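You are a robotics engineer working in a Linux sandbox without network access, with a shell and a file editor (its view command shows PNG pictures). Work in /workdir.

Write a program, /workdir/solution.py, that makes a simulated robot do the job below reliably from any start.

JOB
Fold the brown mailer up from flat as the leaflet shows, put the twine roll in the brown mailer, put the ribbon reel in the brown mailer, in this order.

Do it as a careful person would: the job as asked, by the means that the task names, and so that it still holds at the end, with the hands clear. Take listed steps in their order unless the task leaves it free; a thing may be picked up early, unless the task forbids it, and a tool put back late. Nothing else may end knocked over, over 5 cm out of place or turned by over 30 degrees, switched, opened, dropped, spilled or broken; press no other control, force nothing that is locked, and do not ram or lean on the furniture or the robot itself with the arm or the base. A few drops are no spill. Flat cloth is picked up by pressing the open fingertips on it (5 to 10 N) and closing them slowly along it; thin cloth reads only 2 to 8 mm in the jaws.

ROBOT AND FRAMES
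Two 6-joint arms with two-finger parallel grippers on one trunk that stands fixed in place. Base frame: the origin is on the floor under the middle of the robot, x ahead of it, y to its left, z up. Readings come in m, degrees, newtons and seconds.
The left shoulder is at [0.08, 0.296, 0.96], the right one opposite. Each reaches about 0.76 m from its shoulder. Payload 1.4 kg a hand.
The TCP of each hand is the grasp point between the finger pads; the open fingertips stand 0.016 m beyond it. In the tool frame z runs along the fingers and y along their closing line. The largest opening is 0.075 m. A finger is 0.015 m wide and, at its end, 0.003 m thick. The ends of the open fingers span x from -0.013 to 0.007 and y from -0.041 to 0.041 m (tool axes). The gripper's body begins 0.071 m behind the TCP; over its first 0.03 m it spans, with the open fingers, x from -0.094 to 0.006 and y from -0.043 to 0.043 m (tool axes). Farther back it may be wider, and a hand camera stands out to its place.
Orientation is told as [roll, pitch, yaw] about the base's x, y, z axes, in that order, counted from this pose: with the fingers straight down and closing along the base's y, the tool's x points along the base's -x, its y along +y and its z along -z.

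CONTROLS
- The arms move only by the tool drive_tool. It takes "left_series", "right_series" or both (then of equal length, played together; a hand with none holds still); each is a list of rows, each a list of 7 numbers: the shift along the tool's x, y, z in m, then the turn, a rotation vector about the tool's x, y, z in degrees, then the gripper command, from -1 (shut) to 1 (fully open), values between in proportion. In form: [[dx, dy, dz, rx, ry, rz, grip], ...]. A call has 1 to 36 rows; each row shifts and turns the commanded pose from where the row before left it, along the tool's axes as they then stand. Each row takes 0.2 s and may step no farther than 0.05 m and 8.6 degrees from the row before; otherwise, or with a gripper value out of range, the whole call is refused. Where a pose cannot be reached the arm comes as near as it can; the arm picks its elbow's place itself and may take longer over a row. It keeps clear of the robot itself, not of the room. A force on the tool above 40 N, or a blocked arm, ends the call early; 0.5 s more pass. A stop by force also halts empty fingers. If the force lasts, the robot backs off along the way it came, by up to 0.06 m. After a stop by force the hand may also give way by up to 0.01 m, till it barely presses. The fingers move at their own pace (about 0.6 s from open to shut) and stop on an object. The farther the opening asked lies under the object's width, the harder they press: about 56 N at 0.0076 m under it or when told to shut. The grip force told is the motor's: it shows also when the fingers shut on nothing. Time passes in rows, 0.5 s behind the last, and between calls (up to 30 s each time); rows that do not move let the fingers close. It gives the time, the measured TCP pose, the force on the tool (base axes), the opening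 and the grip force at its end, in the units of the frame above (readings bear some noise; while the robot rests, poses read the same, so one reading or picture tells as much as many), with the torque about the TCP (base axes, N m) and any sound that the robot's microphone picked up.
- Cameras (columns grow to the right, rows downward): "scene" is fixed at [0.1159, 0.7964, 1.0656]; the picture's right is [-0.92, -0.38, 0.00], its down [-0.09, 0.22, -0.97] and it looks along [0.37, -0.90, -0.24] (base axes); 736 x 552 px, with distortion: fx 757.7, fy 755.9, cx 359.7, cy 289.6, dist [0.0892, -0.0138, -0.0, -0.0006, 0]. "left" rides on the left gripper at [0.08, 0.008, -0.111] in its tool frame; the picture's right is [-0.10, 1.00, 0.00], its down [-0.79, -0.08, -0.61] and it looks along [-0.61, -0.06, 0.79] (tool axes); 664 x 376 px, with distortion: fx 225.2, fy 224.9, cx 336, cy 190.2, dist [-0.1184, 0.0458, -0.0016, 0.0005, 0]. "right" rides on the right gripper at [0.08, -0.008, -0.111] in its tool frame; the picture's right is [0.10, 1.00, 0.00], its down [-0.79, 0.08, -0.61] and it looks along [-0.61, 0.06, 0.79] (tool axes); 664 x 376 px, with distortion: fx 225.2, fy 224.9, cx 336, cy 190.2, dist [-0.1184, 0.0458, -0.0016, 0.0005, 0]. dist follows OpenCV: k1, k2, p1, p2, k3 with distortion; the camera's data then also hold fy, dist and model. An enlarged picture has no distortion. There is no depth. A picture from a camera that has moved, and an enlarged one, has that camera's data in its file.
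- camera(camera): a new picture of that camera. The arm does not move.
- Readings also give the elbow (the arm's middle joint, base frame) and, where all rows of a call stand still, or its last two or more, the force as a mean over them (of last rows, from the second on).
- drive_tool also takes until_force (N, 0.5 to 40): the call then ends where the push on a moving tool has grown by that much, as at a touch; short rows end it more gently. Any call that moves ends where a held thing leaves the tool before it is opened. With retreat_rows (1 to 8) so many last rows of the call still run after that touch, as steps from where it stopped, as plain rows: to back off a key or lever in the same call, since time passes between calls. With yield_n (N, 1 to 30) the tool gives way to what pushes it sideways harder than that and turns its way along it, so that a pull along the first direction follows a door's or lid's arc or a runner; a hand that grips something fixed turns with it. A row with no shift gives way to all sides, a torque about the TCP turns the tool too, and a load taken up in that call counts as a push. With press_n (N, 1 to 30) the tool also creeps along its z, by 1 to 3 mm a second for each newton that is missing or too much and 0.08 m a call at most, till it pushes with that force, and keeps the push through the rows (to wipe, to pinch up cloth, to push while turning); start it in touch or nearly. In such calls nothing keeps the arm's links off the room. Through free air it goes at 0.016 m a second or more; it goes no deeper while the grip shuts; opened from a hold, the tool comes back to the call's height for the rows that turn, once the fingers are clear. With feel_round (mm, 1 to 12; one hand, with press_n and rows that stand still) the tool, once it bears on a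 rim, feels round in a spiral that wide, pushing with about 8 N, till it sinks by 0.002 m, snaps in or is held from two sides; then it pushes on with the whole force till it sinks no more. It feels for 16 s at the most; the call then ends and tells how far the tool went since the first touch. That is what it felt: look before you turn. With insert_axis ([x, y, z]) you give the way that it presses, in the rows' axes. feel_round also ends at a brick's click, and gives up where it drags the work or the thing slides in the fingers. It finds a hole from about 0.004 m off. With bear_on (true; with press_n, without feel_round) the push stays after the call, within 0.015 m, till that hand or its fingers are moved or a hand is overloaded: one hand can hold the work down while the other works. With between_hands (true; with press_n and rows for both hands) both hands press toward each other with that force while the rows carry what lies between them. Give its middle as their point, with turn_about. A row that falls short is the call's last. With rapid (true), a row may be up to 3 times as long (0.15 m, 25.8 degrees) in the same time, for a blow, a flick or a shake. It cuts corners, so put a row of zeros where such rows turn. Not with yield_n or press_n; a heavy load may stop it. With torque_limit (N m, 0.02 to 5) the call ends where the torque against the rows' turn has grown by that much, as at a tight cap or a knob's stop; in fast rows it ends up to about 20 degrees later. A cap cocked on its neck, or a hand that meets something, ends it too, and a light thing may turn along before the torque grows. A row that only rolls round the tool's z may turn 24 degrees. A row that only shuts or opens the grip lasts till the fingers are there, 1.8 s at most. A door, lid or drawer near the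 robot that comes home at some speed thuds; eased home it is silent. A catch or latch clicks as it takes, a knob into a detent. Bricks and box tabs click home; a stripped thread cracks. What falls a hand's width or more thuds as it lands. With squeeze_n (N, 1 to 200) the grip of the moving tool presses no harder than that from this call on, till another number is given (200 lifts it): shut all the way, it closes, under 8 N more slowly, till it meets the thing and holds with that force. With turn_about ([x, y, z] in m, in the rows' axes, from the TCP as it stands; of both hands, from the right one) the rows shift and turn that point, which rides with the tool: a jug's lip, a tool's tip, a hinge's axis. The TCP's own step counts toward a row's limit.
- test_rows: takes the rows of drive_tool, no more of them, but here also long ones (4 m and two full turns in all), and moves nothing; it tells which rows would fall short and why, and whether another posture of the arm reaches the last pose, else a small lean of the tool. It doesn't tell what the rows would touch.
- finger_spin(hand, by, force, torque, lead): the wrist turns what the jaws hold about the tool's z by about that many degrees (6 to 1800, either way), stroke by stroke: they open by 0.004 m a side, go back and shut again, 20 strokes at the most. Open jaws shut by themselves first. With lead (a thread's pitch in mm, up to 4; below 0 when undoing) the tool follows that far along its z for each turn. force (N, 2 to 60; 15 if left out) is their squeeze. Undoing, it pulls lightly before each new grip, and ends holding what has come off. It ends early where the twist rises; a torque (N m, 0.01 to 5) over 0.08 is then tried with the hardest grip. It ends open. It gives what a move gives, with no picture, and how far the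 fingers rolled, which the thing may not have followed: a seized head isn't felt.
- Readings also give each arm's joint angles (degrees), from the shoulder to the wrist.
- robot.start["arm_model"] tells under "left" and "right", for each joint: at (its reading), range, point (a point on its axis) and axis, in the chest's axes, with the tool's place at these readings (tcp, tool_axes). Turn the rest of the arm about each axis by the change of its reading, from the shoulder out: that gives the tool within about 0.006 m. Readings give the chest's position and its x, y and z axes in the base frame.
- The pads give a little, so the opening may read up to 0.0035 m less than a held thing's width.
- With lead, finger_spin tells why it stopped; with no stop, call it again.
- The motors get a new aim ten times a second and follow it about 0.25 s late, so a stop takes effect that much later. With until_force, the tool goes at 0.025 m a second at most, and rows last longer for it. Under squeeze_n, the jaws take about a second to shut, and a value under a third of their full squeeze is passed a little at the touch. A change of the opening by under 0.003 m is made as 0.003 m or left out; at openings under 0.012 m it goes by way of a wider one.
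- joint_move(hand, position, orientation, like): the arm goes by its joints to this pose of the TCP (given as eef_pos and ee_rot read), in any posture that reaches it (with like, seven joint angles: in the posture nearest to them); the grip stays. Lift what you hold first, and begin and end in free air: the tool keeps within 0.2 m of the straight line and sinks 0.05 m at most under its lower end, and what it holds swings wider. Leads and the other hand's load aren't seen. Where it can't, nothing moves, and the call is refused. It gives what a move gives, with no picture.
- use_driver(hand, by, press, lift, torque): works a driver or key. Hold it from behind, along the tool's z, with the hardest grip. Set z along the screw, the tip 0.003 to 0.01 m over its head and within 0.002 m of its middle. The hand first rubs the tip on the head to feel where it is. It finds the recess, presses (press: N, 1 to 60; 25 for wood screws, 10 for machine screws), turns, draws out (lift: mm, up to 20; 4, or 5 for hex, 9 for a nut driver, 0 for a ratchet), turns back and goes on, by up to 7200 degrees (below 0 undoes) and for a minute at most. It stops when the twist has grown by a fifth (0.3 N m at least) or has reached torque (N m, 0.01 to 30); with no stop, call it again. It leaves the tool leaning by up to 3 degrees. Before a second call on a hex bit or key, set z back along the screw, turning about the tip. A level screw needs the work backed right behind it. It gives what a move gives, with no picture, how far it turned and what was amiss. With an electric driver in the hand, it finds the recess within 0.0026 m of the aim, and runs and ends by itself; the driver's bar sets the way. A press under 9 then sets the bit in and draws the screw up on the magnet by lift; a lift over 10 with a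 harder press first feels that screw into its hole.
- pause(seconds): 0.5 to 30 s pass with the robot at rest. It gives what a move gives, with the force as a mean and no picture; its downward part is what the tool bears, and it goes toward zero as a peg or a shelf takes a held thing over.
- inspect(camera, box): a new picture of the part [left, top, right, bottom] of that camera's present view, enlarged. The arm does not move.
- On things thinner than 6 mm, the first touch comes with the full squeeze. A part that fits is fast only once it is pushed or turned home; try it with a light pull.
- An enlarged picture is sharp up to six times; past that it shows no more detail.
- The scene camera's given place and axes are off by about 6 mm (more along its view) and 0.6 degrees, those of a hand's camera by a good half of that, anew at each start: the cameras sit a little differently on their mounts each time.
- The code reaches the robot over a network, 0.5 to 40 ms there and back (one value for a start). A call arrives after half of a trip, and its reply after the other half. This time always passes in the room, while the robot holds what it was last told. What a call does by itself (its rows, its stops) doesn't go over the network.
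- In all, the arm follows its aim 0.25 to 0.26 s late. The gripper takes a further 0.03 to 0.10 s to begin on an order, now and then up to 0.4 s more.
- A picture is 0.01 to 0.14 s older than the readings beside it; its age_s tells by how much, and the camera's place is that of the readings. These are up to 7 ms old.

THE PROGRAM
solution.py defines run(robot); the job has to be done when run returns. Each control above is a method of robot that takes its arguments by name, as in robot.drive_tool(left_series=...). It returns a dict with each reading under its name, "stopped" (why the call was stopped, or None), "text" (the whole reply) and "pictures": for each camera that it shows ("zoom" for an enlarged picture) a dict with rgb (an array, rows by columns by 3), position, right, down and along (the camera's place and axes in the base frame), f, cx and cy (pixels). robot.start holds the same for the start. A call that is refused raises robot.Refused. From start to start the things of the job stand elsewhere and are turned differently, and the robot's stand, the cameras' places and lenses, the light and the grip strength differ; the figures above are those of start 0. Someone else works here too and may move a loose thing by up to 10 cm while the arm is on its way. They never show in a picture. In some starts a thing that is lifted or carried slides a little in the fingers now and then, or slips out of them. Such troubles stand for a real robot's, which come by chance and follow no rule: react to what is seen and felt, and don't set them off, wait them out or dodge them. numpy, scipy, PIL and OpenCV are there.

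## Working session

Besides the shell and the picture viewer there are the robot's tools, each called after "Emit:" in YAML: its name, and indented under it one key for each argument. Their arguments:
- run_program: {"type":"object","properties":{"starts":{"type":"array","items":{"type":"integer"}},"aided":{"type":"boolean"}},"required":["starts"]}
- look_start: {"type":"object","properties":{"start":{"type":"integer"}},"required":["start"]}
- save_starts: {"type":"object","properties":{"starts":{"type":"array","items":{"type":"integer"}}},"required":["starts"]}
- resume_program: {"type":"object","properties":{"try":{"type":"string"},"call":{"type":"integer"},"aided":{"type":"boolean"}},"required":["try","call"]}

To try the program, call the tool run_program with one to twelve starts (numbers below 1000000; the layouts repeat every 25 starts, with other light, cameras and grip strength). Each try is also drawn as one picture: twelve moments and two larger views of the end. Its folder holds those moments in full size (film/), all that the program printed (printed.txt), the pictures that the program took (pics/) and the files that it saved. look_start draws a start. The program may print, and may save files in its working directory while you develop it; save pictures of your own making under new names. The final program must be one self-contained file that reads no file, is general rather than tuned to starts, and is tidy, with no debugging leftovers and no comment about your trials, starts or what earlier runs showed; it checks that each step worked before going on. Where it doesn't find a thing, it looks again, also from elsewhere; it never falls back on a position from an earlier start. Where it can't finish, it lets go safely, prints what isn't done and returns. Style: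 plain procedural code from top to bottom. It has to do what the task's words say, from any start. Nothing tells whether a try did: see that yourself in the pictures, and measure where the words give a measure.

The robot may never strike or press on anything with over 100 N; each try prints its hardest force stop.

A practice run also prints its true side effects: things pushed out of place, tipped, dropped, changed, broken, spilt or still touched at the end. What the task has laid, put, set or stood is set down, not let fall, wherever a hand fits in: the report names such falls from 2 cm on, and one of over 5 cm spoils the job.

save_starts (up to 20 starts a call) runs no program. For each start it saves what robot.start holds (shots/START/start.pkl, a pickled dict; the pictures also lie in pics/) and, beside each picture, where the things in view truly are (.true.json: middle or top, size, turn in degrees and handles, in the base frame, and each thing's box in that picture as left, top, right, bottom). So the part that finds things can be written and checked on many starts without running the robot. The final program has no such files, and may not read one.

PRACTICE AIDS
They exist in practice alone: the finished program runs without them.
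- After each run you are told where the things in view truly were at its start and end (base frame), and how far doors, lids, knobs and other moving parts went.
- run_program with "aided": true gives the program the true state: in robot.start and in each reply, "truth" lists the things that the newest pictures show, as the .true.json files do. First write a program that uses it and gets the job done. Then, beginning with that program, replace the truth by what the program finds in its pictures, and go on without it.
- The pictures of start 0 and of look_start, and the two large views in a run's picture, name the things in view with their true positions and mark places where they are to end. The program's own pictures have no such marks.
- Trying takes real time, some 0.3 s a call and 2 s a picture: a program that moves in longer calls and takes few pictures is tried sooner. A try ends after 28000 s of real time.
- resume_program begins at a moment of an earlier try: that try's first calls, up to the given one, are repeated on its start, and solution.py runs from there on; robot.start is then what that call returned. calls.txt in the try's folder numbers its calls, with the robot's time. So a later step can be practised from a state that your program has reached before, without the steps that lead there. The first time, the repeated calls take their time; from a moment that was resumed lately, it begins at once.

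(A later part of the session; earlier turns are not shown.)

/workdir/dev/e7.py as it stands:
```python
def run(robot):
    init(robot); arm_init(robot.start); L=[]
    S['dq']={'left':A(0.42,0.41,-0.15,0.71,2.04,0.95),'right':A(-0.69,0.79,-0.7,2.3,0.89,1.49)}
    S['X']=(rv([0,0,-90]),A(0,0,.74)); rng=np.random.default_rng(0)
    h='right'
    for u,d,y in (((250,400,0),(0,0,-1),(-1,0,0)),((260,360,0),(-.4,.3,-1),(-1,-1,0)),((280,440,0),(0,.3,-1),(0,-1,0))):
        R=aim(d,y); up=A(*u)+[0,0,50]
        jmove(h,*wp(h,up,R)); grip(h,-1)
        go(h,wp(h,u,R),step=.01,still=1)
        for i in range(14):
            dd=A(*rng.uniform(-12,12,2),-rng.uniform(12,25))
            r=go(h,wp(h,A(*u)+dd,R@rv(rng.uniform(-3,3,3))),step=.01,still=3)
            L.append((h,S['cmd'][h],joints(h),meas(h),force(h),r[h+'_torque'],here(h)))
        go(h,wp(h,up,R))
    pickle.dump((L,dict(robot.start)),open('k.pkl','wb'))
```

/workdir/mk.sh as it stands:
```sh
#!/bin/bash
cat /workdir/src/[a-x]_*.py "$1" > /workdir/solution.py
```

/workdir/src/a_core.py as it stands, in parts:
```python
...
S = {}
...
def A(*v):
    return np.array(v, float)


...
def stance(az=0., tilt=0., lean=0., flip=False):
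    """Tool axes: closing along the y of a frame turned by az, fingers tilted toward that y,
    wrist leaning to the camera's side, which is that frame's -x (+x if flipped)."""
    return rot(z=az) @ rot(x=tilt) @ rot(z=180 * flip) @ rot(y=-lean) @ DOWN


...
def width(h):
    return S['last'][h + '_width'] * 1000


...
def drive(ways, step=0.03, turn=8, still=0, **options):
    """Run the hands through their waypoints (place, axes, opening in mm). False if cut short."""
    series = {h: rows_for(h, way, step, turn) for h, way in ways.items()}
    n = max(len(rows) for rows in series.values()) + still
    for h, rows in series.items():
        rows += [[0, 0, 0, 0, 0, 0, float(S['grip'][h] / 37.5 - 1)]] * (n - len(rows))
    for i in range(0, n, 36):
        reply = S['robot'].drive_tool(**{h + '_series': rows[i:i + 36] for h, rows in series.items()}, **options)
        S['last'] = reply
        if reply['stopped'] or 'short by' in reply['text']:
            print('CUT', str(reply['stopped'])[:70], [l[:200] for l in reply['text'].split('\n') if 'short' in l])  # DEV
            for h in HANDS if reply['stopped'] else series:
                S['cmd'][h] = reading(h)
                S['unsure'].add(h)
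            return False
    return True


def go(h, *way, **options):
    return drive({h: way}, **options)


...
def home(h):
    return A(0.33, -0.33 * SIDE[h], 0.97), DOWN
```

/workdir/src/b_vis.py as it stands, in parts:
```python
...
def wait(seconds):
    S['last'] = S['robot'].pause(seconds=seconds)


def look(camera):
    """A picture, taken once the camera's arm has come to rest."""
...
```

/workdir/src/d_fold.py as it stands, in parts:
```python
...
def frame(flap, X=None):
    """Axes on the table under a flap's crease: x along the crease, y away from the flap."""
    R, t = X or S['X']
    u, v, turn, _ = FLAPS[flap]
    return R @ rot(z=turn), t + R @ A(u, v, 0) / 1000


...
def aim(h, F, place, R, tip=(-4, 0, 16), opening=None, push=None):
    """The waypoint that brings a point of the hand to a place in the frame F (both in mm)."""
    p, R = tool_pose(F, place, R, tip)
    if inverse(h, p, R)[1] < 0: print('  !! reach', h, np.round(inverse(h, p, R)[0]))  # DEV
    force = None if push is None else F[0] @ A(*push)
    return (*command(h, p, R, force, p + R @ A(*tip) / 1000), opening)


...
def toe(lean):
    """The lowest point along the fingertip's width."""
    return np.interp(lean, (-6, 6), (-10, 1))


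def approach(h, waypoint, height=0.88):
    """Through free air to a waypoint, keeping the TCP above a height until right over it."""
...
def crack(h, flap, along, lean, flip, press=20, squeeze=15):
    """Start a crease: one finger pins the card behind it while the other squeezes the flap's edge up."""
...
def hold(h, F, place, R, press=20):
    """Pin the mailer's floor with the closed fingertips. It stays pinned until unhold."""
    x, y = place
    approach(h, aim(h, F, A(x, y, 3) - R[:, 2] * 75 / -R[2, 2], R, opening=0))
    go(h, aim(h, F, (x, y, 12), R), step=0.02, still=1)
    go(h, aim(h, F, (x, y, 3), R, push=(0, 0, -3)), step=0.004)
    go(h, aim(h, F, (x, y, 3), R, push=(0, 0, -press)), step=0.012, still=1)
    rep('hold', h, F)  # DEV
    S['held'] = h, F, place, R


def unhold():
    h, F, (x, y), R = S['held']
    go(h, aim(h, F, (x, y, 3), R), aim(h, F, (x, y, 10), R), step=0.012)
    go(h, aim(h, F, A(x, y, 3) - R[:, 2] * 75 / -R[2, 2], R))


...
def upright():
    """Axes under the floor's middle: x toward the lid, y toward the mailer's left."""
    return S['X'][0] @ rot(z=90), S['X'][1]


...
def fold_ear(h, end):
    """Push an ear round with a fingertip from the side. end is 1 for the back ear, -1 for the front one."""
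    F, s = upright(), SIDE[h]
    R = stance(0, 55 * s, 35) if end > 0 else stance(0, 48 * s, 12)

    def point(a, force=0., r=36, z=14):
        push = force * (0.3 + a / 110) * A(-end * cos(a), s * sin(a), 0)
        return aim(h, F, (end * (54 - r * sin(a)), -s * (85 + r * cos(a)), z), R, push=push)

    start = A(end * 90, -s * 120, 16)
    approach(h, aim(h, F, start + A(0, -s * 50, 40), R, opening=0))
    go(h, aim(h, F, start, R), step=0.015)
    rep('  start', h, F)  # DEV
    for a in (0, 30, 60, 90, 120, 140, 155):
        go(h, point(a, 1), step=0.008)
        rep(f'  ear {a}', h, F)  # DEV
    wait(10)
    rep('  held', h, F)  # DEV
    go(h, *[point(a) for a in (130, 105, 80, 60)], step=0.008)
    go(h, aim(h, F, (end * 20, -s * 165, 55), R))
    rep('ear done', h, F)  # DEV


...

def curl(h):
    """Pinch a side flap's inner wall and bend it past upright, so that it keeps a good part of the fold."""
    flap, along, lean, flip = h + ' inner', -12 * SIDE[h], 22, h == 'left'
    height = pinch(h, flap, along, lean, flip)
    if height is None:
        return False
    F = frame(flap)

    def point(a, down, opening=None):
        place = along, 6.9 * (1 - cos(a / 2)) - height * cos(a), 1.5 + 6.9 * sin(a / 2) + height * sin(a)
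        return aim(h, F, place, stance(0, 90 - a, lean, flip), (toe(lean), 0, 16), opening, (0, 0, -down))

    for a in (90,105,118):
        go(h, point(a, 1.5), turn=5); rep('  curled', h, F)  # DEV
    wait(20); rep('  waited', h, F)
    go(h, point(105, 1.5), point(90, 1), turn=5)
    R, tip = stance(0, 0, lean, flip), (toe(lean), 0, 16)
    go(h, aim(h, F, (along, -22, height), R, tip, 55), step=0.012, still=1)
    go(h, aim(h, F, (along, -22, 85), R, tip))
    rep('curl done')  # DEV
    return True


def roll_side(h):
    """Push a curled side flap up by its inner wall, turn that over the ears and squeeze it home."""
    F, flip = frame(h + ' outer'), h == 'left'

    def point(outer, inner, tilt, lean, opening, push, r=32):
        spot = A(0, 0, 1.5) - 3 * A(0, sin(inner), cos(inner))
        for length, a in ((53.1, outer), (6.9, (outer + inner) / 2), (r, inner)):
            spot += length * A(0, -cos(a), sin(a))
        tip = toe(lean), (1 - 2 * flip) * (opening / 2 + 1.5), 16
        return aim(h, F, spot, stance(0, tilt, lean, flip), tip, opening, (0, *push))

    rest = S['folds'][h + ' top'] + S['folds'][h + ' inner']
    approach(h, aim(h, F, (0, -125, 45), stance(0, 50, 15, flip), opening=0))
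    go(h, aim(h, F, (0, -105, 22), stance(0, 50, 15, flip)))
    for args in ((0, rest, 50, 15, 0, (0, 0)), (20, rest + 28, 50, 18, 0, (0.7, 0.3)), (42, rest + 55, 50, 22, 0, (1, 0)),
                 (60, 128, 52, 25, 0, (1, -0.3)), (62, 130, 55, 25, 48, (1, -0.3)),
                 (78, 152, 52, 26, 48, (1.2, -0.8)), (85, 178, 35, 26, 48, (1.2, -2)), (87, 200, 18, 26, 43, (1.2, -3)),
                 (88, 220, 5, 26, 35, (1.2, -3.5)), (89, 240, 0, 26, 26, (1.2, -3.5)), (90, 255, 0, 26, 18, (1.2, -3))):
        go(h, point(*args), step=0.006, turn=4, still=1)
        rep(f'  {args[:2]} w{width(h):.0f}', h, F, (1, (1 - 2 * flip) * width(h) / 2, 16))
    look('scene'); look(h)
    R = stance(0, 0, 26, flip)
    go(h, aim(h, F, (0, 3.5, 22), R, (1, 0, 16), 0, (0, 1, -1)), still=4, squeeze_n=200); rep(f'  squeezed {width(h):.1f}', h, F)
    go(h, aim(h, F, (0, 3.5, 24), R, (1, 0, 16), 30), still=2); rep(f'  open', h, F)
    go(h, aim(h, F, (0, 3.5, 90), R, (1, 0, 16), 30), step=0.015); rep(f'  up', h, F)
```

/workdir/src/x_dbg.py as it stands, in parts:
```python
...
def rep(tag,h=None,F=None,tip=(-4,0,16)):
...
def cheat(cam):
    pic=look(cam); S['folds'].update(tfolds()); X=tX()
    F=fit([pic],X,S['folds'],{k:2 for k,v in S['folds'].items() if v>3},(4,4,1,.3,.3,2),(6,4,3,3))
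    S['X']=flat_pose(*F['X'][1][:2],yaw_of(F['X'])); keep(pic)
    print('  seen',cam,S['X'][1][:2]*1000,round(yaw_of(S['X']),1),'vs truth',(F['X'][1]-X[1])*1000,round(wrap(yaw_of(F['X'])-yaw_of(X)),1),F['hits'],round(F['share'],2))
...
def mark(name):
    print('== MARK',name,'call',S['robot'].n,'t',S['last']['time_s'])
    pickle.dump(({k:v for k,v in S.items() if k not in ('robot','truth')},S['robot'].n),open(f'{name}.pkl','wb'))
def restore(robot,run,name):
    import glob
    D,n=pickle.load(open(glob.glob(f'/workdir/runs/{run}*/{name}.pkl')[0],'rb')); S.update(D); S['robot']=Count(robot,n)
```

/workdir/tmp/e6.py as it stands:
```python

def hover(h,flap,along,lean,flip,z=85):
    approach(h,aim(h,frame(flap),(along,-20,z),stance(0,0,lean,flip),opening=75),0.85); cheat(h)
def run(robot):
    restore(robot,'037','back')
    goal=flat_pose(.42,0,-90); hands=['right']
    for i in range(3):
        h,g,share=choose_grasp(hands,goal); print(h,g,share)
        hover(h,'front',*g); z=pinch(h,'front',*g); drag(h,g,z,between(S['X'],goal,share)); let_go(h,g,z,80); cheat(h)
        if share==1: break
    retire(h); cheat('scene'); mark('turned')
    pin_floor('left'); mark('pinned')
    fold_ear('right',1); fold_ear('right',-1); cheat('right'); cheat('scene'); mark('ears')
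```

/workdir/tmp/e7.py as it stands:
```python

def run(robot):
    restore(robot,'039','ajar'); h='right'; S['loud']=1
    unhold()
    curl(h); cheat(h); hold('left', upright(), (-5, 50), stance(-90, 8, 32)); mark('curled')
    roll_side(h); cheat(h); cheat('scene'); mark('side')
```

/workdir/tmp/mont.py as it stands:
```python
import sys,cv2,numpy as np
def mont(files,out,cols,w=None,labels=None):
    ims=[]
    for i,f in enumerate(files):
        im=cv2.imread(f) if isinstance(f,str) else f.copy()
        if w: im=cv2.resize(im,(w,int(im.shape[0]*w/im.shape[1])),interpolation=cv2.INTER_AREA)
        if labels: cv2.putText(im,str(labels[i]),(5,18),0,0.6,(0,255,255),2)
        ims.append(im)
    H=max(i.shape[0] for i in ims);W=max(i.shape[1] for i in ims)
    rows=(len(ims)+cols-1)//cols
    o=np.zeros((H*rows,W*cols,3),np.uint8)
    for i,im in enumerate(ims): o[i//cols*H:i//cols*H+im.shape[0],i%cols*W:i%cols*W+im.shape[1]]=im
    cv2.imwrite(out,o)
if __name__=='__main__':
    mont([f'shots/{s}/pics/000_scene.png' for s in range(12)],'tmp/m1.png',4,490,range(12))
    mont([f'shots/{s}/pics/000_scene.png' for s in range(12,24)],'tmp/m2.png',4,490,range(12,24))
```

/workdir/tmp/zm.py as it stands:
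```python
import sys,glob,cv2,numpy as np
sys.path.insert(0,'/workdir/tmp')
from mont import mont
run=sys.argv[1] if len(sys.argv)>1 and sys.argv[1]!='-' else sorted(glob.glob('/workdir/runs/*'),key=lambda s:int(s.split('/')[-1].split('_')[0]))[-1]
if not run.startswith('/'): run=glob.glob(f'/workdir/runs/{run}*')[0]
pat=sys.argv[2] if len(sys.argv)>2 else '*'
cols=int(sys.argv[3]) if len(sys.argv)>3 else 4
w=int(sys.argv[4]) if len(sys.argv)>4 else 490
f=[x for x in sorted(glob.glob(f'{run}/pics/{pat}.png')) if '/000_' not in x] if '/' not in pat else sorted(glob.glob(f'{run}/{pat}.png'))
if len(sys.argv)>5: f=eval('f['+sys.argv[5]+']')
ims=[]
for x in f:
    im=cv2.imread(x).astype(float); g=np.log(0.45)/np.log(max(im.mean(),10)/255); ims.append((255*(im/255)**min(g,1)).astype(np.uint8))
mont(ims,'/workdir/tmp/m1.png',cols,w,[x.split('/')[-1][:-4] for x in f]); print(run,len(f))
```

```bash
cd /workdir && python3 - <<'E'
s=open('src/d_fold.py').read()
i=s.index('def curl(h):')
s=s[:i]+'''def roll_side(h):
    """Push a side flap up by its inner wall, turn that over the ears and squeeze it home."""
    F, flip, lean = frame(h + ' outer'), h == 'left', 26

    def point(y, z, tilt, opening, *push):
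        tip = toe(lean), (1 - 2 * flip) * (opening / 2 + 1.5), 16
        return aim(h, F, (0, y, z), stance(0, tilt, lean, flip), tip, opening, (0, *push))

    approach(h, point(-125, 45, 25, 0, 0, 0))
    go(h, point(-125, 12, 25, 0, 0, 0), still=1)
    go(h, point(-122, 2.5, 25, 0, 0, 0), step=0.004)
    for args in ((-110, 2.5, 25, 0, 1.5, 0), (-104, 16, 25, 0, 2, 0), (-92, 36, 25, 0, 1.5, -0.3), (-63, 60, 25, 0, 1.2, -0.6),
                 (-33, 72, 20, 25, 1, -0.8), (-3, 77, 10, 55, 0.8, -1), (23, 68, 0, 58, 0.7, -1.3), (35, 51, 0, 56, 0.5, -1.7),
                 (33, 38, 0, 44, 0.3, -2.2), (26, 27, 0, 32, 0, -2.5), (18, 20, 0, 22, 0, -2.5)):
        go(h, point(*args), step=0.006, turn=4, still=1)
        rep(f'  {args[:2]} w{width(h):.0f}', h, F, (1, (1 - 2 * flip) * width(h) / 2, 16))
    look('scene'); look(h)
    R = stance(0, 0, 26, flip)
    go(h, aim(h, F, (0, 3.5, 17), R, (1, 0, 16), 0, (0, 0, -2)), still=4, squeeze_n=30); rep(f'  squeezed {width(h):.1f}', h, F)
    go(h, aim(h, F, (0, 3.5, 24), R, (1, 0, 16), 30), still=2); rep(f'  open', h, F)
    go(h, aim(h, F, (0, 3.5, 90), R, (1, 0, 16), 30), step=0.015); rep(f'  up', h, F)
'''
open('src/d_fold.py','w').write(s)
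open('tmp/e7.py','w').write('''
def run(robot):
    restore(robot,'039','ajar'); h='right'
    roll_side(h); cheat(h); cheat('scene'); mark('side')
''')
E
./mk.sh tmp/e7.py
```

```text
(no output)
```

Emit:
resume_program:
  try: "039_start9"
  call: 337
  aided: true

```text
start 9: the program ran to its end; ended at 595 s after 25 calls; force stops 0; side effects: box is still touched; picture: runs/042_start9/film.png
truly, at the start (base frame, m): brown mailer middle [0.409, 0.026, 0.741], turned -8.0 degrees; twine roll middle [0.496, 0.342, 0.759], turned -33.0 degrees; brown mailer inside top [0.409, 0.03, 0.743], turned -8.0 degrees; ribbon reel middle [0.649, -0.199, 0.75], turned -120.0 degrees; brown mailer left back ear middle [0.313, 0.117, 0.741], turned to 0.0 degrees (shut 90.0, open 0.0); brown mailer left lid wing middle [0.335, 0.193, 0.741], turned to 0.0 degrees (shut 90.0, open 0.0); brown mailer left outer wall middle [0.295, 0.042, 0.741], turned to -0.0 degrees (shut 90.0, open 0.0); brown mailer left wall top middle [0.265, 0.047, 0.741], turned to -0.0 degrees (shut 90.0, open 0.0); brown mailer left inner wall middle [0.237, 0.051, 0.741], turned to -0.0 degrees (shut 90.0, open 0.0); brown mailer back wall middle [0.42, 0.104, 0.741], turned to -0.0 degrees (shut 90.0, open 0.0); brown mailer lid middle [0.43, 0.179, 0.741], turned to -0.0 degrees (shut 90.0, open 0.0); brown mailer left front ear middle [0.292, -0.034, 0.741], turned to -0.0 degrees (shut 90.0, open 0.0); brown mailer tuck flap middle [0.441, 0.251, 0.741], turned to -0.0 degrees (shut 90.0, open 0.0); brown mailer front wall middle [0.398, -0.051, 0.741], turned to 0.0 degrees (shut 90.0, open 0.0); brown mailer right lid wing middle [0.526, 0.167, 0.741], turned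 to 0.0 degrees (shut 90.0, open 0.0); brown mailer right back ear middle [0.526, 0.087, 0.741], turned to 0.0 degrees (shut 90.0, open 0.0)
truly, at the end (base frame, m): brown mailer middle [0.43, 0.005, 0.741], turned -88.0 degrees; twine roll middle [0.345, 0.403, 0.759], turned -33.0 degrees; brown mailer inside top [0.434, 0.005, 0.743], turned -88.0 degrees; ribbon reel middle [0.649, -0.199, 0.75], turned -120.0 degrees; brown mailer left outer wall middle [0.426, 0.12, 0.742], turned to 0.2 degrees (shut 90.0, open 0.0); brown mailer left front ear middle [0.367, 0.11, 0.765], turned to -1.0 degrees (shut 90.0, open 0.0); brown mailer right front ear middle [0.396, -0.084, 0.772], turned to 83.5 degrees (shut 90.0, open 0.0); brown mailer front wall middle [0.371, 0.002, 0.767], turned to 73.6 degrees (shut 90.0, open 0.0); brown mailer right back ear middle [0.469, -0.08, 0.771], turned to 85.6 degrees (shut 90.0, open 0.0); brown mailer right inner wall middle [0.436, -0.137, 0.777], turned to 90.1 degrees (shut 90.0, open 0.0); brown mailer left back ear middle [0.483, 0.114, 0.766], turned to -0.5 degrees (shut 90.0, open 0.0); brown mailer right lid wing middle [0.512, -0.088, 0.842], turned to 0.3 degrees (shut 90.0, open 0.0); brown mailer left wall top middle [0.424, 0.149, 0.742], turned to -0.1 degrees (shut 90.0, open 0.0); brown mailer back wall middle [0.488, 0.007, 0.767], turned to 76.9 degrees (shut 90.0, open 0.0); brown mailer right outer wall middle [0.435, -0.11, 0.746], turned to 9.3 degrees (shut 90.0, open 0.0); brown mailer right wall top middle [0.436, -0.139, 0.751], turned to 2.7 degrees (shut 90.0, open 0.0)
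truly, parts that move: brown mailer left back ear turns from 90 (shut) to 0 (open) degrees: 0 at the start, -0.5 to 0 on the way, -0.5 at the end; brown mailer left lid wing turns from 90 (shut) to 0 (open) degrees: 0 at the start, 0 to 0.5 on the way, 0.5 at the end; brown mailer left outer wall turns from 90 (shut) to 0 (open) degrees: -0 at the start, -0 to 0.2 on the way, 0.2 at the end; brown mailer left wall top turns from 90 (shut) to 0 (open) degrees: -0 at the start, -0.1 to -0 on the way, -0.1 at the end; brown mailer left inner wall turns from 90 (shut) to 0 (open) degrees: -0 at the start, -0 to -0 on the way, -0 at the end; brown mailer back wall turns from 90 (shut) to 0 (open) degrees: -0 at the start, -0 to 76.9 on the way, 76.9 at the end; brown mailer lid turns from 90 (shut) to 0 (open) degrees: -0 at the start, -3.7 to -0 on the way, -3.7 at the end; brown mailer left front ear turns from 90 (shut) to 0 (open) degrees: -0 at the start, -1 to -0 on the way, -1 at the end
  (-110, 2.5) w0 | F74 B77 rbe86 ri15 | M[-5,2,-1] y-1 t0  r:[-1,-110,3] f[-1,-2,1]
  (-104, 16) w0 | rt3 ri22 |   r:[-1,-107,12] f[1,-3,-2]
  (-92, 36) w0 | rfe103 ro4 rt8 ri32 |   r:[0,-98,31] f[0,-2,0]
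  (-63, 60) w0 | ro11 rt14 ri53 |   r:[1,-69,55] f[0,-1,-2]
  (-33, 72) w25 | ro20 ri75 |   r:[1,-41,65] f[-4,-3,-1]
  (-3, 77) w55 | ro10 rt5 ri69 |   r:[-2,-7,74] f[-1,-2,1]
  (23, 68) w58 | ro12 rt8 ri86 |   r:[-2,17,65] f[-1,-2,1]
  (35, 51) w55 | ro4 ri114 |   r:[-2,29,49] f[-1,-1,2]
  (33, 38) w44 | ri133 |   r:[-3,26,34] f[-1,-1,2]
  (26, 27) w32 | ri149 |   r:[-4,19,23] f[-1,-1,2]
  (18, 20) w22 | rfe98 ro5 rt11 ri155 |   r:[-3,13,18] f[-2,-1,2]
  squeezed 2.0 |  |   r:[2,0,18] f[-4,-4,3]
  open | rfe84 rt9 |   r:[4,2,23] f[1,1,0]
  up | ro9 rt3 ri90 |   r:[4,1,87] f[0,0,-2]
  seen right [421.72  -3.54] -89.4 vs truth [ 0.06 -1.66 -0.83] 0.4 205 1.01
  seen scene [422.28  -1.83] -89.2 vs truth [0.63 0.04 0.16] 0.5 244 1.0
== MARK side call 362 t 594.8
```

```bash
cd /workdir
python3 - <<'E'
s=open('src/d_fold.py').read()
i=s.index('def roll_side(h):')
s=s[:i]+'''def side_point(h, finger, y, z, tilt, opening, *push):
    """The waypoint that brings the tip of the inner (1) or outer (-1) finger to a place beside a side wall."""
    flip, lean = h == 'left', 26
    tip = toe(lean), finger * (1 - 2 * flip) * opening / 2, 16
    return aim(h, frame(h + ' outer'), (0, y, z), stance(0, tilt, lean, flip), tip, opening, (0, *push) if push else None)


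def raise_side(h):
    F = frame(h + ' outer')
    go(h, side_point(h, 1, -85, 70, 50, 0), side_point(h, 1, -80, 12, 50, 0), still=1)
    go(h, side_point(h, 1, -75, 3, 50, 0), step=0.004)
    for args in ((-58, 3, 50, 0, 1.5, 0), (-50, 15, 50, 0, 1.5, 1), (-36, 30, 50, 0, 1.2, 1), (-20, 42, 50, 0, 1.5, 0.7),
                 (-4, 46, 50, 0, 1.8, 0), (2, 46, 50, 0, 1.8, 0)):
        go(h, side_point(h, 1, *args), step=0.006, turn=4, still=1)
        rep(f'  {args[:2]}', h, F, (1, 0, 16))
    wait(15); rep('waited', h, F, (1, 0, 16))
    go(h, side_point(h, 1, -20, 42, 50, 0), side_point(h, 1, -36, 30, 50, 0), side_point(h, 1, -62, 28, 55, 0), step=0.006)
    rep('raised', h, F, (1, 0, 16))


def close_side(h):
    F, flip = frame(h + ' outer'), h == 'left'
    go(h, side_point(h, -1, -85, 40, 55, 0), side_point(h, -1, -85, 40, 55, 48), side_point(h, -1, -62, 28, 55, 48), still=1)
    for args in ((-36, 29, 55, 48), (-21, 37, 45, 42, 1, 0), (-4, 38, 25, 38, 1, -1), (-2, 30, 8, 32, 0.7, -2), (-2, 22, 0, 22, 0.5, -2),
                 (-2, 20, 0, 14, 0.5, -2)):
        go(h, side_point(h, -1, *args), step=0.006, turn=4, still=1)
        rep(f'  {args[:2]} w{width(h):.0f}', h, F, (1, -(1 - 2 * flip) * width(h) / 2, 16))
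    look('scene'); look(h)
    R = stance(0, 0, 26, flip)
    go(h, aim(h, F, (0, 3.5, 19), R, (1, 0, 16), 0, (0, 0, -2)), still=4, squeeze_n=15); rep(f'  squeezed {width(h):.1f}', h, F)
    mark('squeezed')
    go(h, aim(h, F, (0, 3.5, 15), R, (1, 0, 16), 0, (0, 0, -15)), still=2, step=0.008); rep(f'  down {width(h):.1f}', h, F)
    go(h, aim(h, F, (0, 3.5, 15), R, (1, 0, 16), 0, (0, 0, -3)), still=1); rep(f'  eased {width(h):.1f}', h, F)
    go(h, aim(h, F, (0, 3.5, 20), R, (1, 0, 16), 30), still=2); rep(f'  open', h, F)
    go(h, aim(h, F, (0, 3.5, 90), R, (1, 0, 16), 30), step=0.015); rep(f'  up', h, F)
'''
open('src/d_fold.py','w').write(s)
open('tmp/e7.py','w').write('''
def run(robot):
    restore(robot,'042','side'); h='right'
    raise_side(h); mark('raised'); close_side(h); cheat(h); cheat('scene'); mark('side')
''')
E
./mk.sh tmp/e7.py
```

```text
(no output)
```

Emit:
resume_program:
  try: "042_start9"
  call: 362
  aided: true

```text
start 9: the program ran to its end; ended at 648 s after 28 calls; force stops 0; side effects: none; picture: runs/043_start9/film.png
truly, at the start (base frame, m): brown mailer middle [0.409, 0.026, 0.741], turned -8.0 degrees; twine roll middle [0.496, 0.342, 0.759], turned -33.0 degrees; brown mailer inside top [0.409, 0.03, 0.743], turned -8.0 degrees; ribbon reel middle [0.649, -0.199, 0.75], turned -120.0 degrees; brown mailer left back ear middle [0.313, 0.117, 0.741], turned to 0.0 degrees (shut 90.0, open 0.0); brown mailer left lid wing middle [0.335, 0.193, 0.741], turned to 0.0 degrees (shut 90.0, open 0.0); brown mailer left outer wall middle [0.295, 0.042, 0.741], turned to -0.0 degrees (shut 90.0, open 0.0); brown mailer left wall top middle [0.265, 0.047, 0.741], turned to -0.0 degrees (shut 90.0, open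 0.0); brown mailer left inner wall middle [0.237, 0.051, 0.741], turned to -0.0 degrees (shut 90.0, open 0.0); brown mailer back wall middle [0.42, 0.104, 0.741], turned to -0.0 degrees (shut 90.0, open 0.0); brown mailer lid middle [0.43, 0.179, 0.741], turned to -0.0 degrees (shut 90.0, open 0.0); brown mailer left front ear middle [0.292, -0.034, 0.741], turned to -0.0 degrees (shut 90.0, open 0.0); brown mailer tuck flap middle [0.441, 0.251, 0.741], turned to -0.0 degrees (shut 90.0, open 0.0); brown mailer front wall middle [0.398, -0.051, 0.741], turned to 0.0 degrees (shut 90.0, open 0.0); brown mailer right lid wing middle [0.526, 0.167, 0.741], turned to 0.0 degrees (shut 90.0, open 0.0); brown mailer right back ear middle [0.526, 0.087, 0.741], turned to 0.0 degrees (shut 90.0, open 0.0)
truly, at the end (base frame, m): brown mailer middle [0.426, 0.017, 0.741], turned -90.0 degrees; twine roll middle [0.345, 0.403, 0.759], turned -33.0 degrees; brown mailer inside top [0.43, 0.017, 0.743], turned -90.0 degrees; ribbon reel middle [0.649, -0.199, 0.75], turned -120.0 degrees; brown mailer right inner wall middle [0.425, -0.084, 0.804], turned to 90.8 degrees (shut 90.0, open 0.0); brown mailer right wall top middle [0.425, -0.104, 0.788], turned to 2.0 degrees (shut 90.0, open 0.0); brown mailer front wall middle [0.37, 0.018, 0.767], turned to 79.3 degrees (shut 90.0, open 0.0); brown mailer left outer wall middle [0.427, 0.132, 0.742], turned to 0.1 degrees (shut 90.0, open 0.0); brown mailer right outer wall middle [0.425, -0.086, 0.763], turned to 54.5 degrees (shut 90.0, open 0.0); brown mailer right back ear middle [0.462, -0.069, 0.772], turned to 85.8 degrees (shut 90.0, open 0.0); brown mailer right front ear middle [0.391, -0.062, 0.77], turned to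 103.1 degrees (shut 90.0, open 0.0); brown mailer left front ear middle [0.37, 0.125, 0.766], turned to -1.0 degrees (shut 90.0, open 0.0); brown mailer back wall middle [0.485, 0.017, 0.767], turned to 74.7 degrees (shut 90.0, open 0.0); brown mailer right lid wing middle [0.507, -0.079, 0.841], turned to 0.3 degrees (shut 90.0, open 0.0); brown mailer left back ear middle [0.485, 0.124, 0.766], turned to -0.5 degrees (shut 90.0, open 0.0); brown mailer left wall top middle [0.427, 0.162, 0.742], turned to -0.1 degrees (shut 90.0, open 0.0)
truly, parts that move: brown mailer left back ear turns from 90 (shut) to 0 (open) degrees: 0 at the start, -0.5 to 0 on the way, -0.5 at the end; brown mailer left lid wing turns from 90 (shut) to 0 (open) degrees: 0 at the start, 0 to 0.5 on the way, 0.5 at the end; brown mailer left outer wall turns from 90 (shut) to 0 (open) degrees: -0 at the start, -0 to 0.2 on the way, 0.1 at the end; brown mailer left wall top turns from 90 (shut) to 0 (open) degrees: -0 at the start, -0.1 to -0 on the way, -0.1 at the end; brown mailer left inner wall turns from 90 (shut) to 0 (open) degrees: -0 at the start, -0.1 to -0 on the way, -0.1 at the end; brown mailer back wall turns from 90 (shut) to 0 (open) degrees: -0 at the start, -0 to 76.9 on the way, 74.7 at the end; brown mailer lid turns from 90 (shut) to 0 (open) degrees: -0 at the start, -3.7 to -0 on the way, -3.7 at the end; brown mailer left front ear turns from 90 (shut) to 0 (open) degrees: -0 at the start, -1 to -0 on the way, -1 at the end
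  (-58, 3) |  |   r:[-1,-58,2] f[0,-2,1]
  (-50, 15) | ro18 |   r:[-1,-55,11] f[1,-4,-2]
  (-36, 30) | ro41 |   r:[2,-41,28] f[2,-3,1]
  (-20, 42) | ro64 |   r:[2,-24,37] f[4,-2,-5]
  (-4, 46) | rfe89 rbe89 ro88 |   r:[0,-7,42] f[0,-2,-2]
  (2, 46) | rfe96 rbe98 ro92 |   r:[0,-4,41] f[0,-4,-1]
waited | rfe98 rbe100 |   r:[0,-3,41] f[0,-4,-1]
raised | rbe86 ro53 |   r:[0,-62,27] f[0,0,2]
== MARK raised call 372 t 626.0
  (-36, 29) w48 | ro56 |   r:[2,-37,29] f[-1,-1,1]
  (-21, 37) w42 | ro66 ri100 |   r:[-1,-20,35] f[1,-1,-1]
  (-4, 38) w38 | F76 rfe118 rbe89 ro88 ri107 |   r:[0,-5,36] f[-1,-2,1]
CUT stopped in row 6 (right hand): the held thing left the tool; the comma []
  (-2, 30) w32 | F80 rfe131 rbe105 ro94 rt5 ri105 |   r:[3,-1,46] f[1,0,1]
  (-2, 22) w23 | B75 rfe132 rbe111 rt3 ri107 | M[-10,8,-1] y0 t0  r:[10,11,50] f[-6,-5,14]
  (-2, 20) w22 | rfe131 rt-3 ri113 |   r:[11,9,50] f[-10,-7,16]
  squeezed 21.7 | rt-5 ri115 |   r:[16,20,53] f[-7,-3,17]
== MARK squeezed call 383 t 640.6
  down 21.6 | rfe126 rbe108 rt-3 | M[-11,8,-1] y0 t0  r:[11,20,44] f[-5,-2,28]
  eased 21.6 |  |   r:[16,20,52] f[-6,-4,20]
  open | F82 rbe103 rt4 ri109 | M[-11,9,-1] y0 t0  r:[19,22,50] f[-4,0,10]
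  up | F79 rfe103 rbe86 ro54 rt2 ri91 | M[-12,-4,-1] y-3 t0  r:[1,6,85] f[-1,0,-2]
  seen right [418.72   7.73] -92.3 vs truth [ 0.69 -2.52 -0.02] -0.5 170 0.88
  seen scene [418.53  10.67] -91.9 vs truth [0.5  0.43 0.02] -0.1 251 1.02
== MARK side call 390 t 648.2
```

```bash
cd /workdir && ls runs/043_start9/pics runs/043_start9/film; cat runs/043_start9/calls.txt | tail -30 | cut -c1-200; python3 tmp/zm.py 043 '*' 2 640
```

```text
runs/043_start9/film:
00_564s.png
01_594s.png
02_594s.png
03_595s.png
04_595s.png
05_627s.png
06_627s.png
07_638s.png
08_638s.png
09_648s.png
10_648s.png
11_648s.png

runs/043_start9/pics:
416_scene.json
416_scene.png
435_scene.json
435_scene.png
437_right.json
437_right.png
444_right.json
444_right.png
445_scene.json
445_scene.png
361 594.8 s camera
362 594.9 s camera
363 597.3 s drive_tool
364 598.4 s drive_tool
365 600.0 s drive_tool
366 601.5 s drive_tool
367 603.0 s drive_tool
368 604.6 s drive_tool
369 605.9 s drive_tool
370 607.1 s drive_tool
371 622.6 s pause
372 626.0 s drive_tool
373 627.3 s drive_tool
374 629.1 s drive_tool
375 630.8 s drive_tool
376 632.6 s drive_tool
377 635.0 s drive_tool
378 636.9 s drive_tool
379 637.9 s drive_tool
380 637.9 s camera
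381 639.0 s pause
382 639.0 s camera
383 640.6 s drive_tool
384 643.3 s drive_tool
385 644.5 s drive_tool
386 645.6 s drive_tool
387 647.2 s drive_tool
388 648.2 s pause
389 648.2 s camera
390 648.3 s camera
/workdir/runs/043_start9 5
```

View /workdir/tmp/m1.png

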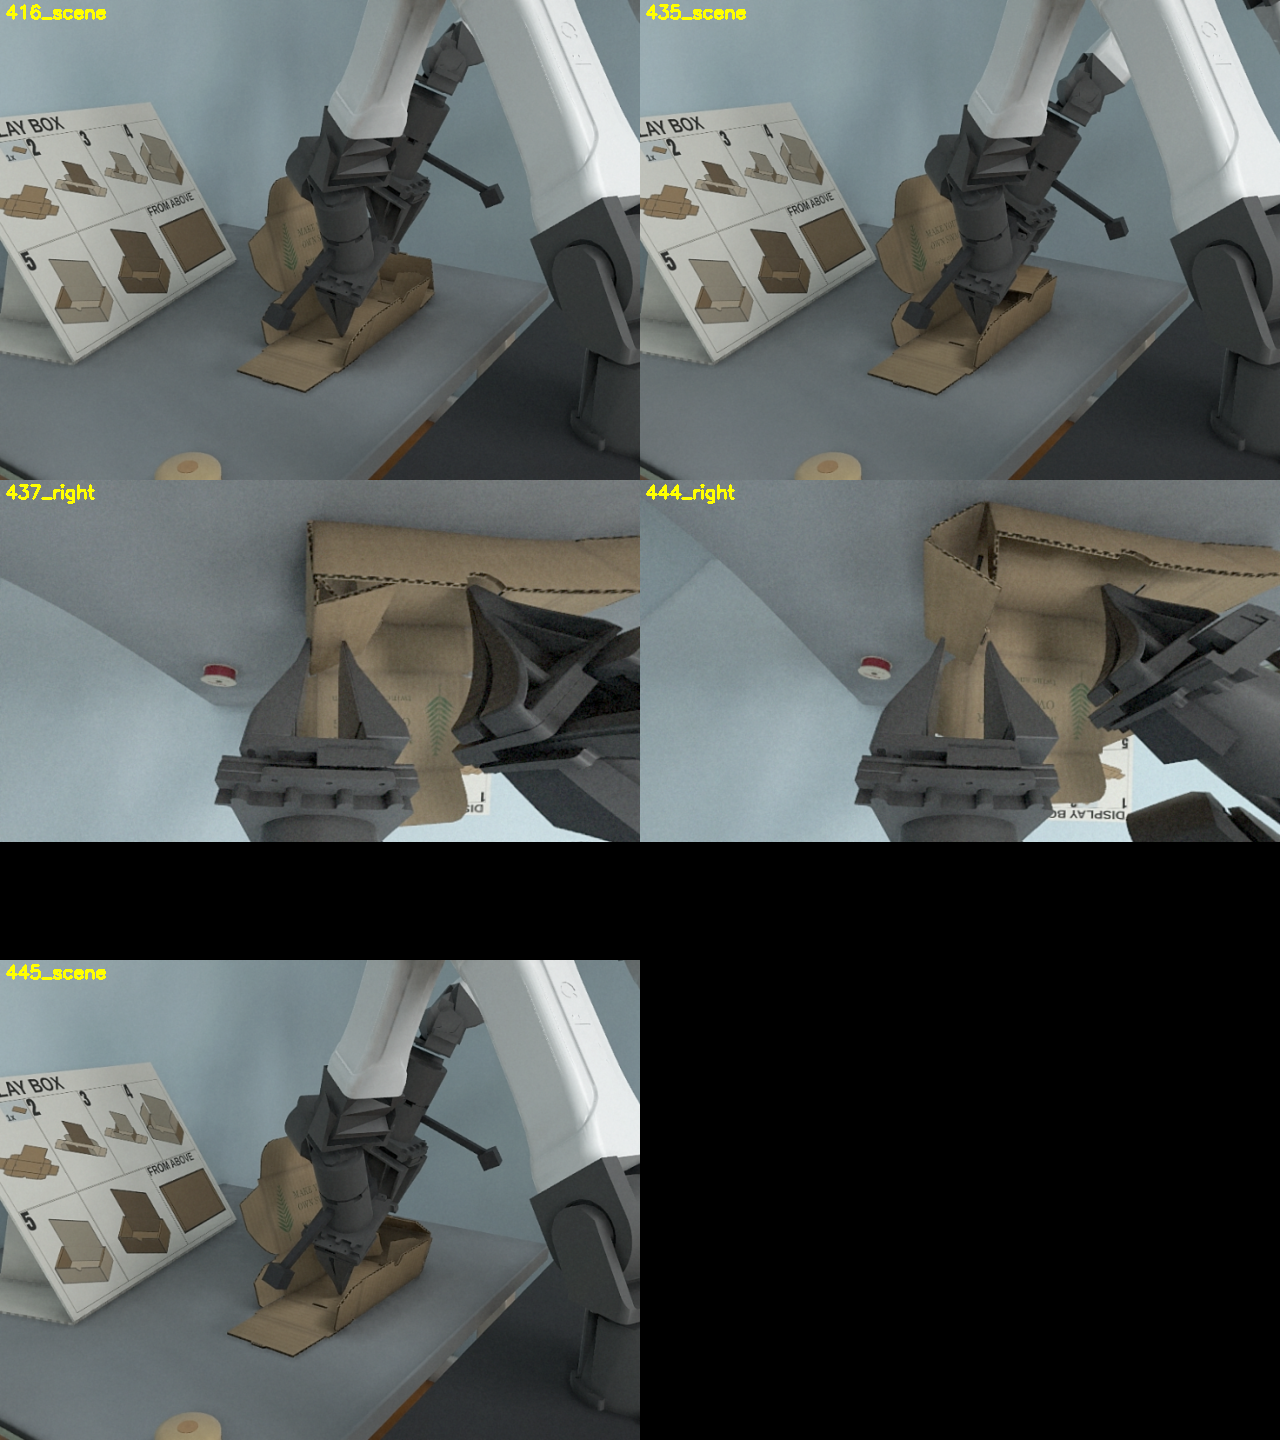

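```bash
cd /workdir
python3 - <<'E'
s=open('src/a_core.py').read()
s=s.replace("""                S['unsure'].add(h)
            return False
""","""                S['unsure'].add(h)
            if reply['stopped'] and S.get('pin') and S['pin'][0] not in series:
                go(*S['pin'])
            return False
""")
s=s.replace("""            print('CUT', str(reply['stopped'])[:70], [l[:200] for l in reply['text'].split('\\n') if 'short' in l])  # DEV
""","""            print('CUT', str(reply['stopped'])[:70], [l[:200] for l in reply['text'].split('\\n') if 'short' in l])  # DEV
            if S.get('loud'): print(reply['text'])  # DEV
""")
open('src/a_core.py','w').write(s)
s=open('src/d_fold.py').read()
s=s.replace("""    go(h, aim(h, F, (x, y, 3), R, push=(0, 0, -press)), step=0.012, still=1)
    rep('hold', h, F)  # DEV
""","""    S['pin'] = h, aim(h, F, (x, y, 3), R, push=(0, 0, -press))
    go(*S['pin'], step=0.012, still=1)
    rep('hold', h, F)  # DEV
""")
s=s.replace("""    h, F, (x, y), R = S['held']
""","""    h, F, (x, y), R = S['held']
    S['pin'] = None
""")
s=s.replace("r=36, z=14):","r=36, z=24):").replace("start = A(end * 90, -s * 120, 16)","start = A(end * 90, -s * 120, 24)")
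s=s.replace("for a in (0, 30, 60, 90, 120, 140, 155):","for a in (0, 30, 60, 90, 110, 125):").replace("for a in (130, 105, 80, 60)]","for a in (105, 80, 55)]")
s=s.replace("aim(h, F, (end * 20, -s * 165, 55), R))","aim(h, F, (end * 30, -s * 165, 55), R))")
i=s.index('def raise_side(h):')
s=s[:i]+'''def curl_side(h):
    F = frame(h + ' outer')
    approach(h, side_point(h, 1, -125, 45, 25, 0))
    go(h, side_point(h, 1, -125, 12, 25, 0), still=1)
    go(h, side_point(h, 1, -122, 2.5, 25, 0), step=0.004)
    for args in ((-110, 2.5, 25, 0, 1.5, 0), (-104, 16, 25, 0, 2, 0), (-92, 36, 25, 0, 1.5, -0.3), (-63, 60, 25, 0, 1.2, -0.6),
                 (-38, 66, 25, 0, 1, -0.8), (-24, 45, 25, 0, 0.8, -1.2), (-20, 24, 25, 0, 0.3, -1.8)):
        go(h, side_point(h, 1, *args), step=0.006, turn=4, still=1)
        rep(f'  {args[:2]}', h, F, (1, 0, 16))
    wait(10); rep('waited')
    go(h, side_point(h, 1, -36, 45, 25, 0), side_point(h, 1, -70, 55, 25, 0), step=0.008)
    rep('curled')


'''+s[i:]
s=s.replace("(-4, 46, 50, 0, 1.8, 0), (2, 46, 50, 0, 1.8, 0)):","(-3, 46, 50, 0, 1.8, 0),):")
i=s.index("    go(h, side_point(h, -1, -85, 40, 55, 0)")
j=s.index("        go(h, side_point(h, -1, *args)")
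s=s[:i]+'''    go(h, side_point(h, -1, -75, 35, 55, 0), side_point(h, -1, -75, 35, 55, 52), side_point(h, -1, -62, 28, 55, 52), still=1)
    for args in ((-36, 29, 55, 52), (-21, 34, 55, 52, 1, 0.5), (-5, 34, 50, 50, 1.5, 0), (-5, 35, 35, 43, 1.3, -0.5), (-5, 36, 19, 34, 1, -1.3),
                 (-4, 36, 0, 25, 0.7, -1.8), (-3, 30, 0, 18, 0.5, -2), (-2, 27, 0, 12, 0.5, -2)):
'''+s[j:]
s=s.replace("aim(h, F, (0, 3.5, 19), R, (1, 0, 16), 0, (0, 0, -2))","aim(h, F, (0, 3.5, 25), R, (1, 0, 16), 0, (0, 0, -2))").replace("(0, 3.5, 15)","(0, 3.5, 21)").replace("(0, 3.5, 20)","(0, 3.5, 24)")
open('src/d_fold.py','w').write(s)
open('tmp/e7.py','w').write('''
def hover(h,flap,along,lean,flip,z=85):
    approach(h,aim(h,frame(flap),(along,-20,z),stance(0,0,lean,flip),opening=75),0.85); cheat(h)
def run(robot):
    restore(robot,'038','turned'); h='right'; S['loud']=1
    hold('left', upright(), (-5, 50), stance(-90, 8, 32))
    fold_ear(h,1); fold_ear(h,-1); mark('ears')
    for i in range(2):
        hover(h,h+' inner',-12,22,False); crack(h,h+' inner',-12,22,False)
    hover(h,h+' inner',-12,22,False); mark('ajar')
    curl_side(h); mark('curled')
    raise_side(h); mark('raised'); close_side(h); cheat(h); cheat('scene'); mark('side')
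''')
E
grep -n "hold\|crack\|hover" runs/039_start9/solution.py | tail -8; ./mk.sh tmp/e7.py
```

```text
821:    unhold()
826:    hold(OTHER[h], F, (0, 54), natural(OTHER[h], F, (0, 54, 3), -32))
834:    unhold()
862:    hold(h, upright(), (-5, -s * away), stance(90 * s, -8 * s, 25))
1007:def hover(h,flap,along,lean,flip,z=85):
1013:    unhold(); hold('left', upright(), (-5, 50), stance(-90, 8, 32))
1015:        hover(h,'right inner',-20,25,False); crack(h,'right inner',-20,25,False)
1016:    hover(h,'right inner',-20,25,False); mark('ajar')
```

```bash
cd /workdir && sed -i "s/-12,22,False/-20,25,False/g" tmp/e7.py && ./mk.sh tmp/e7.py
```

```text
(no output)
```

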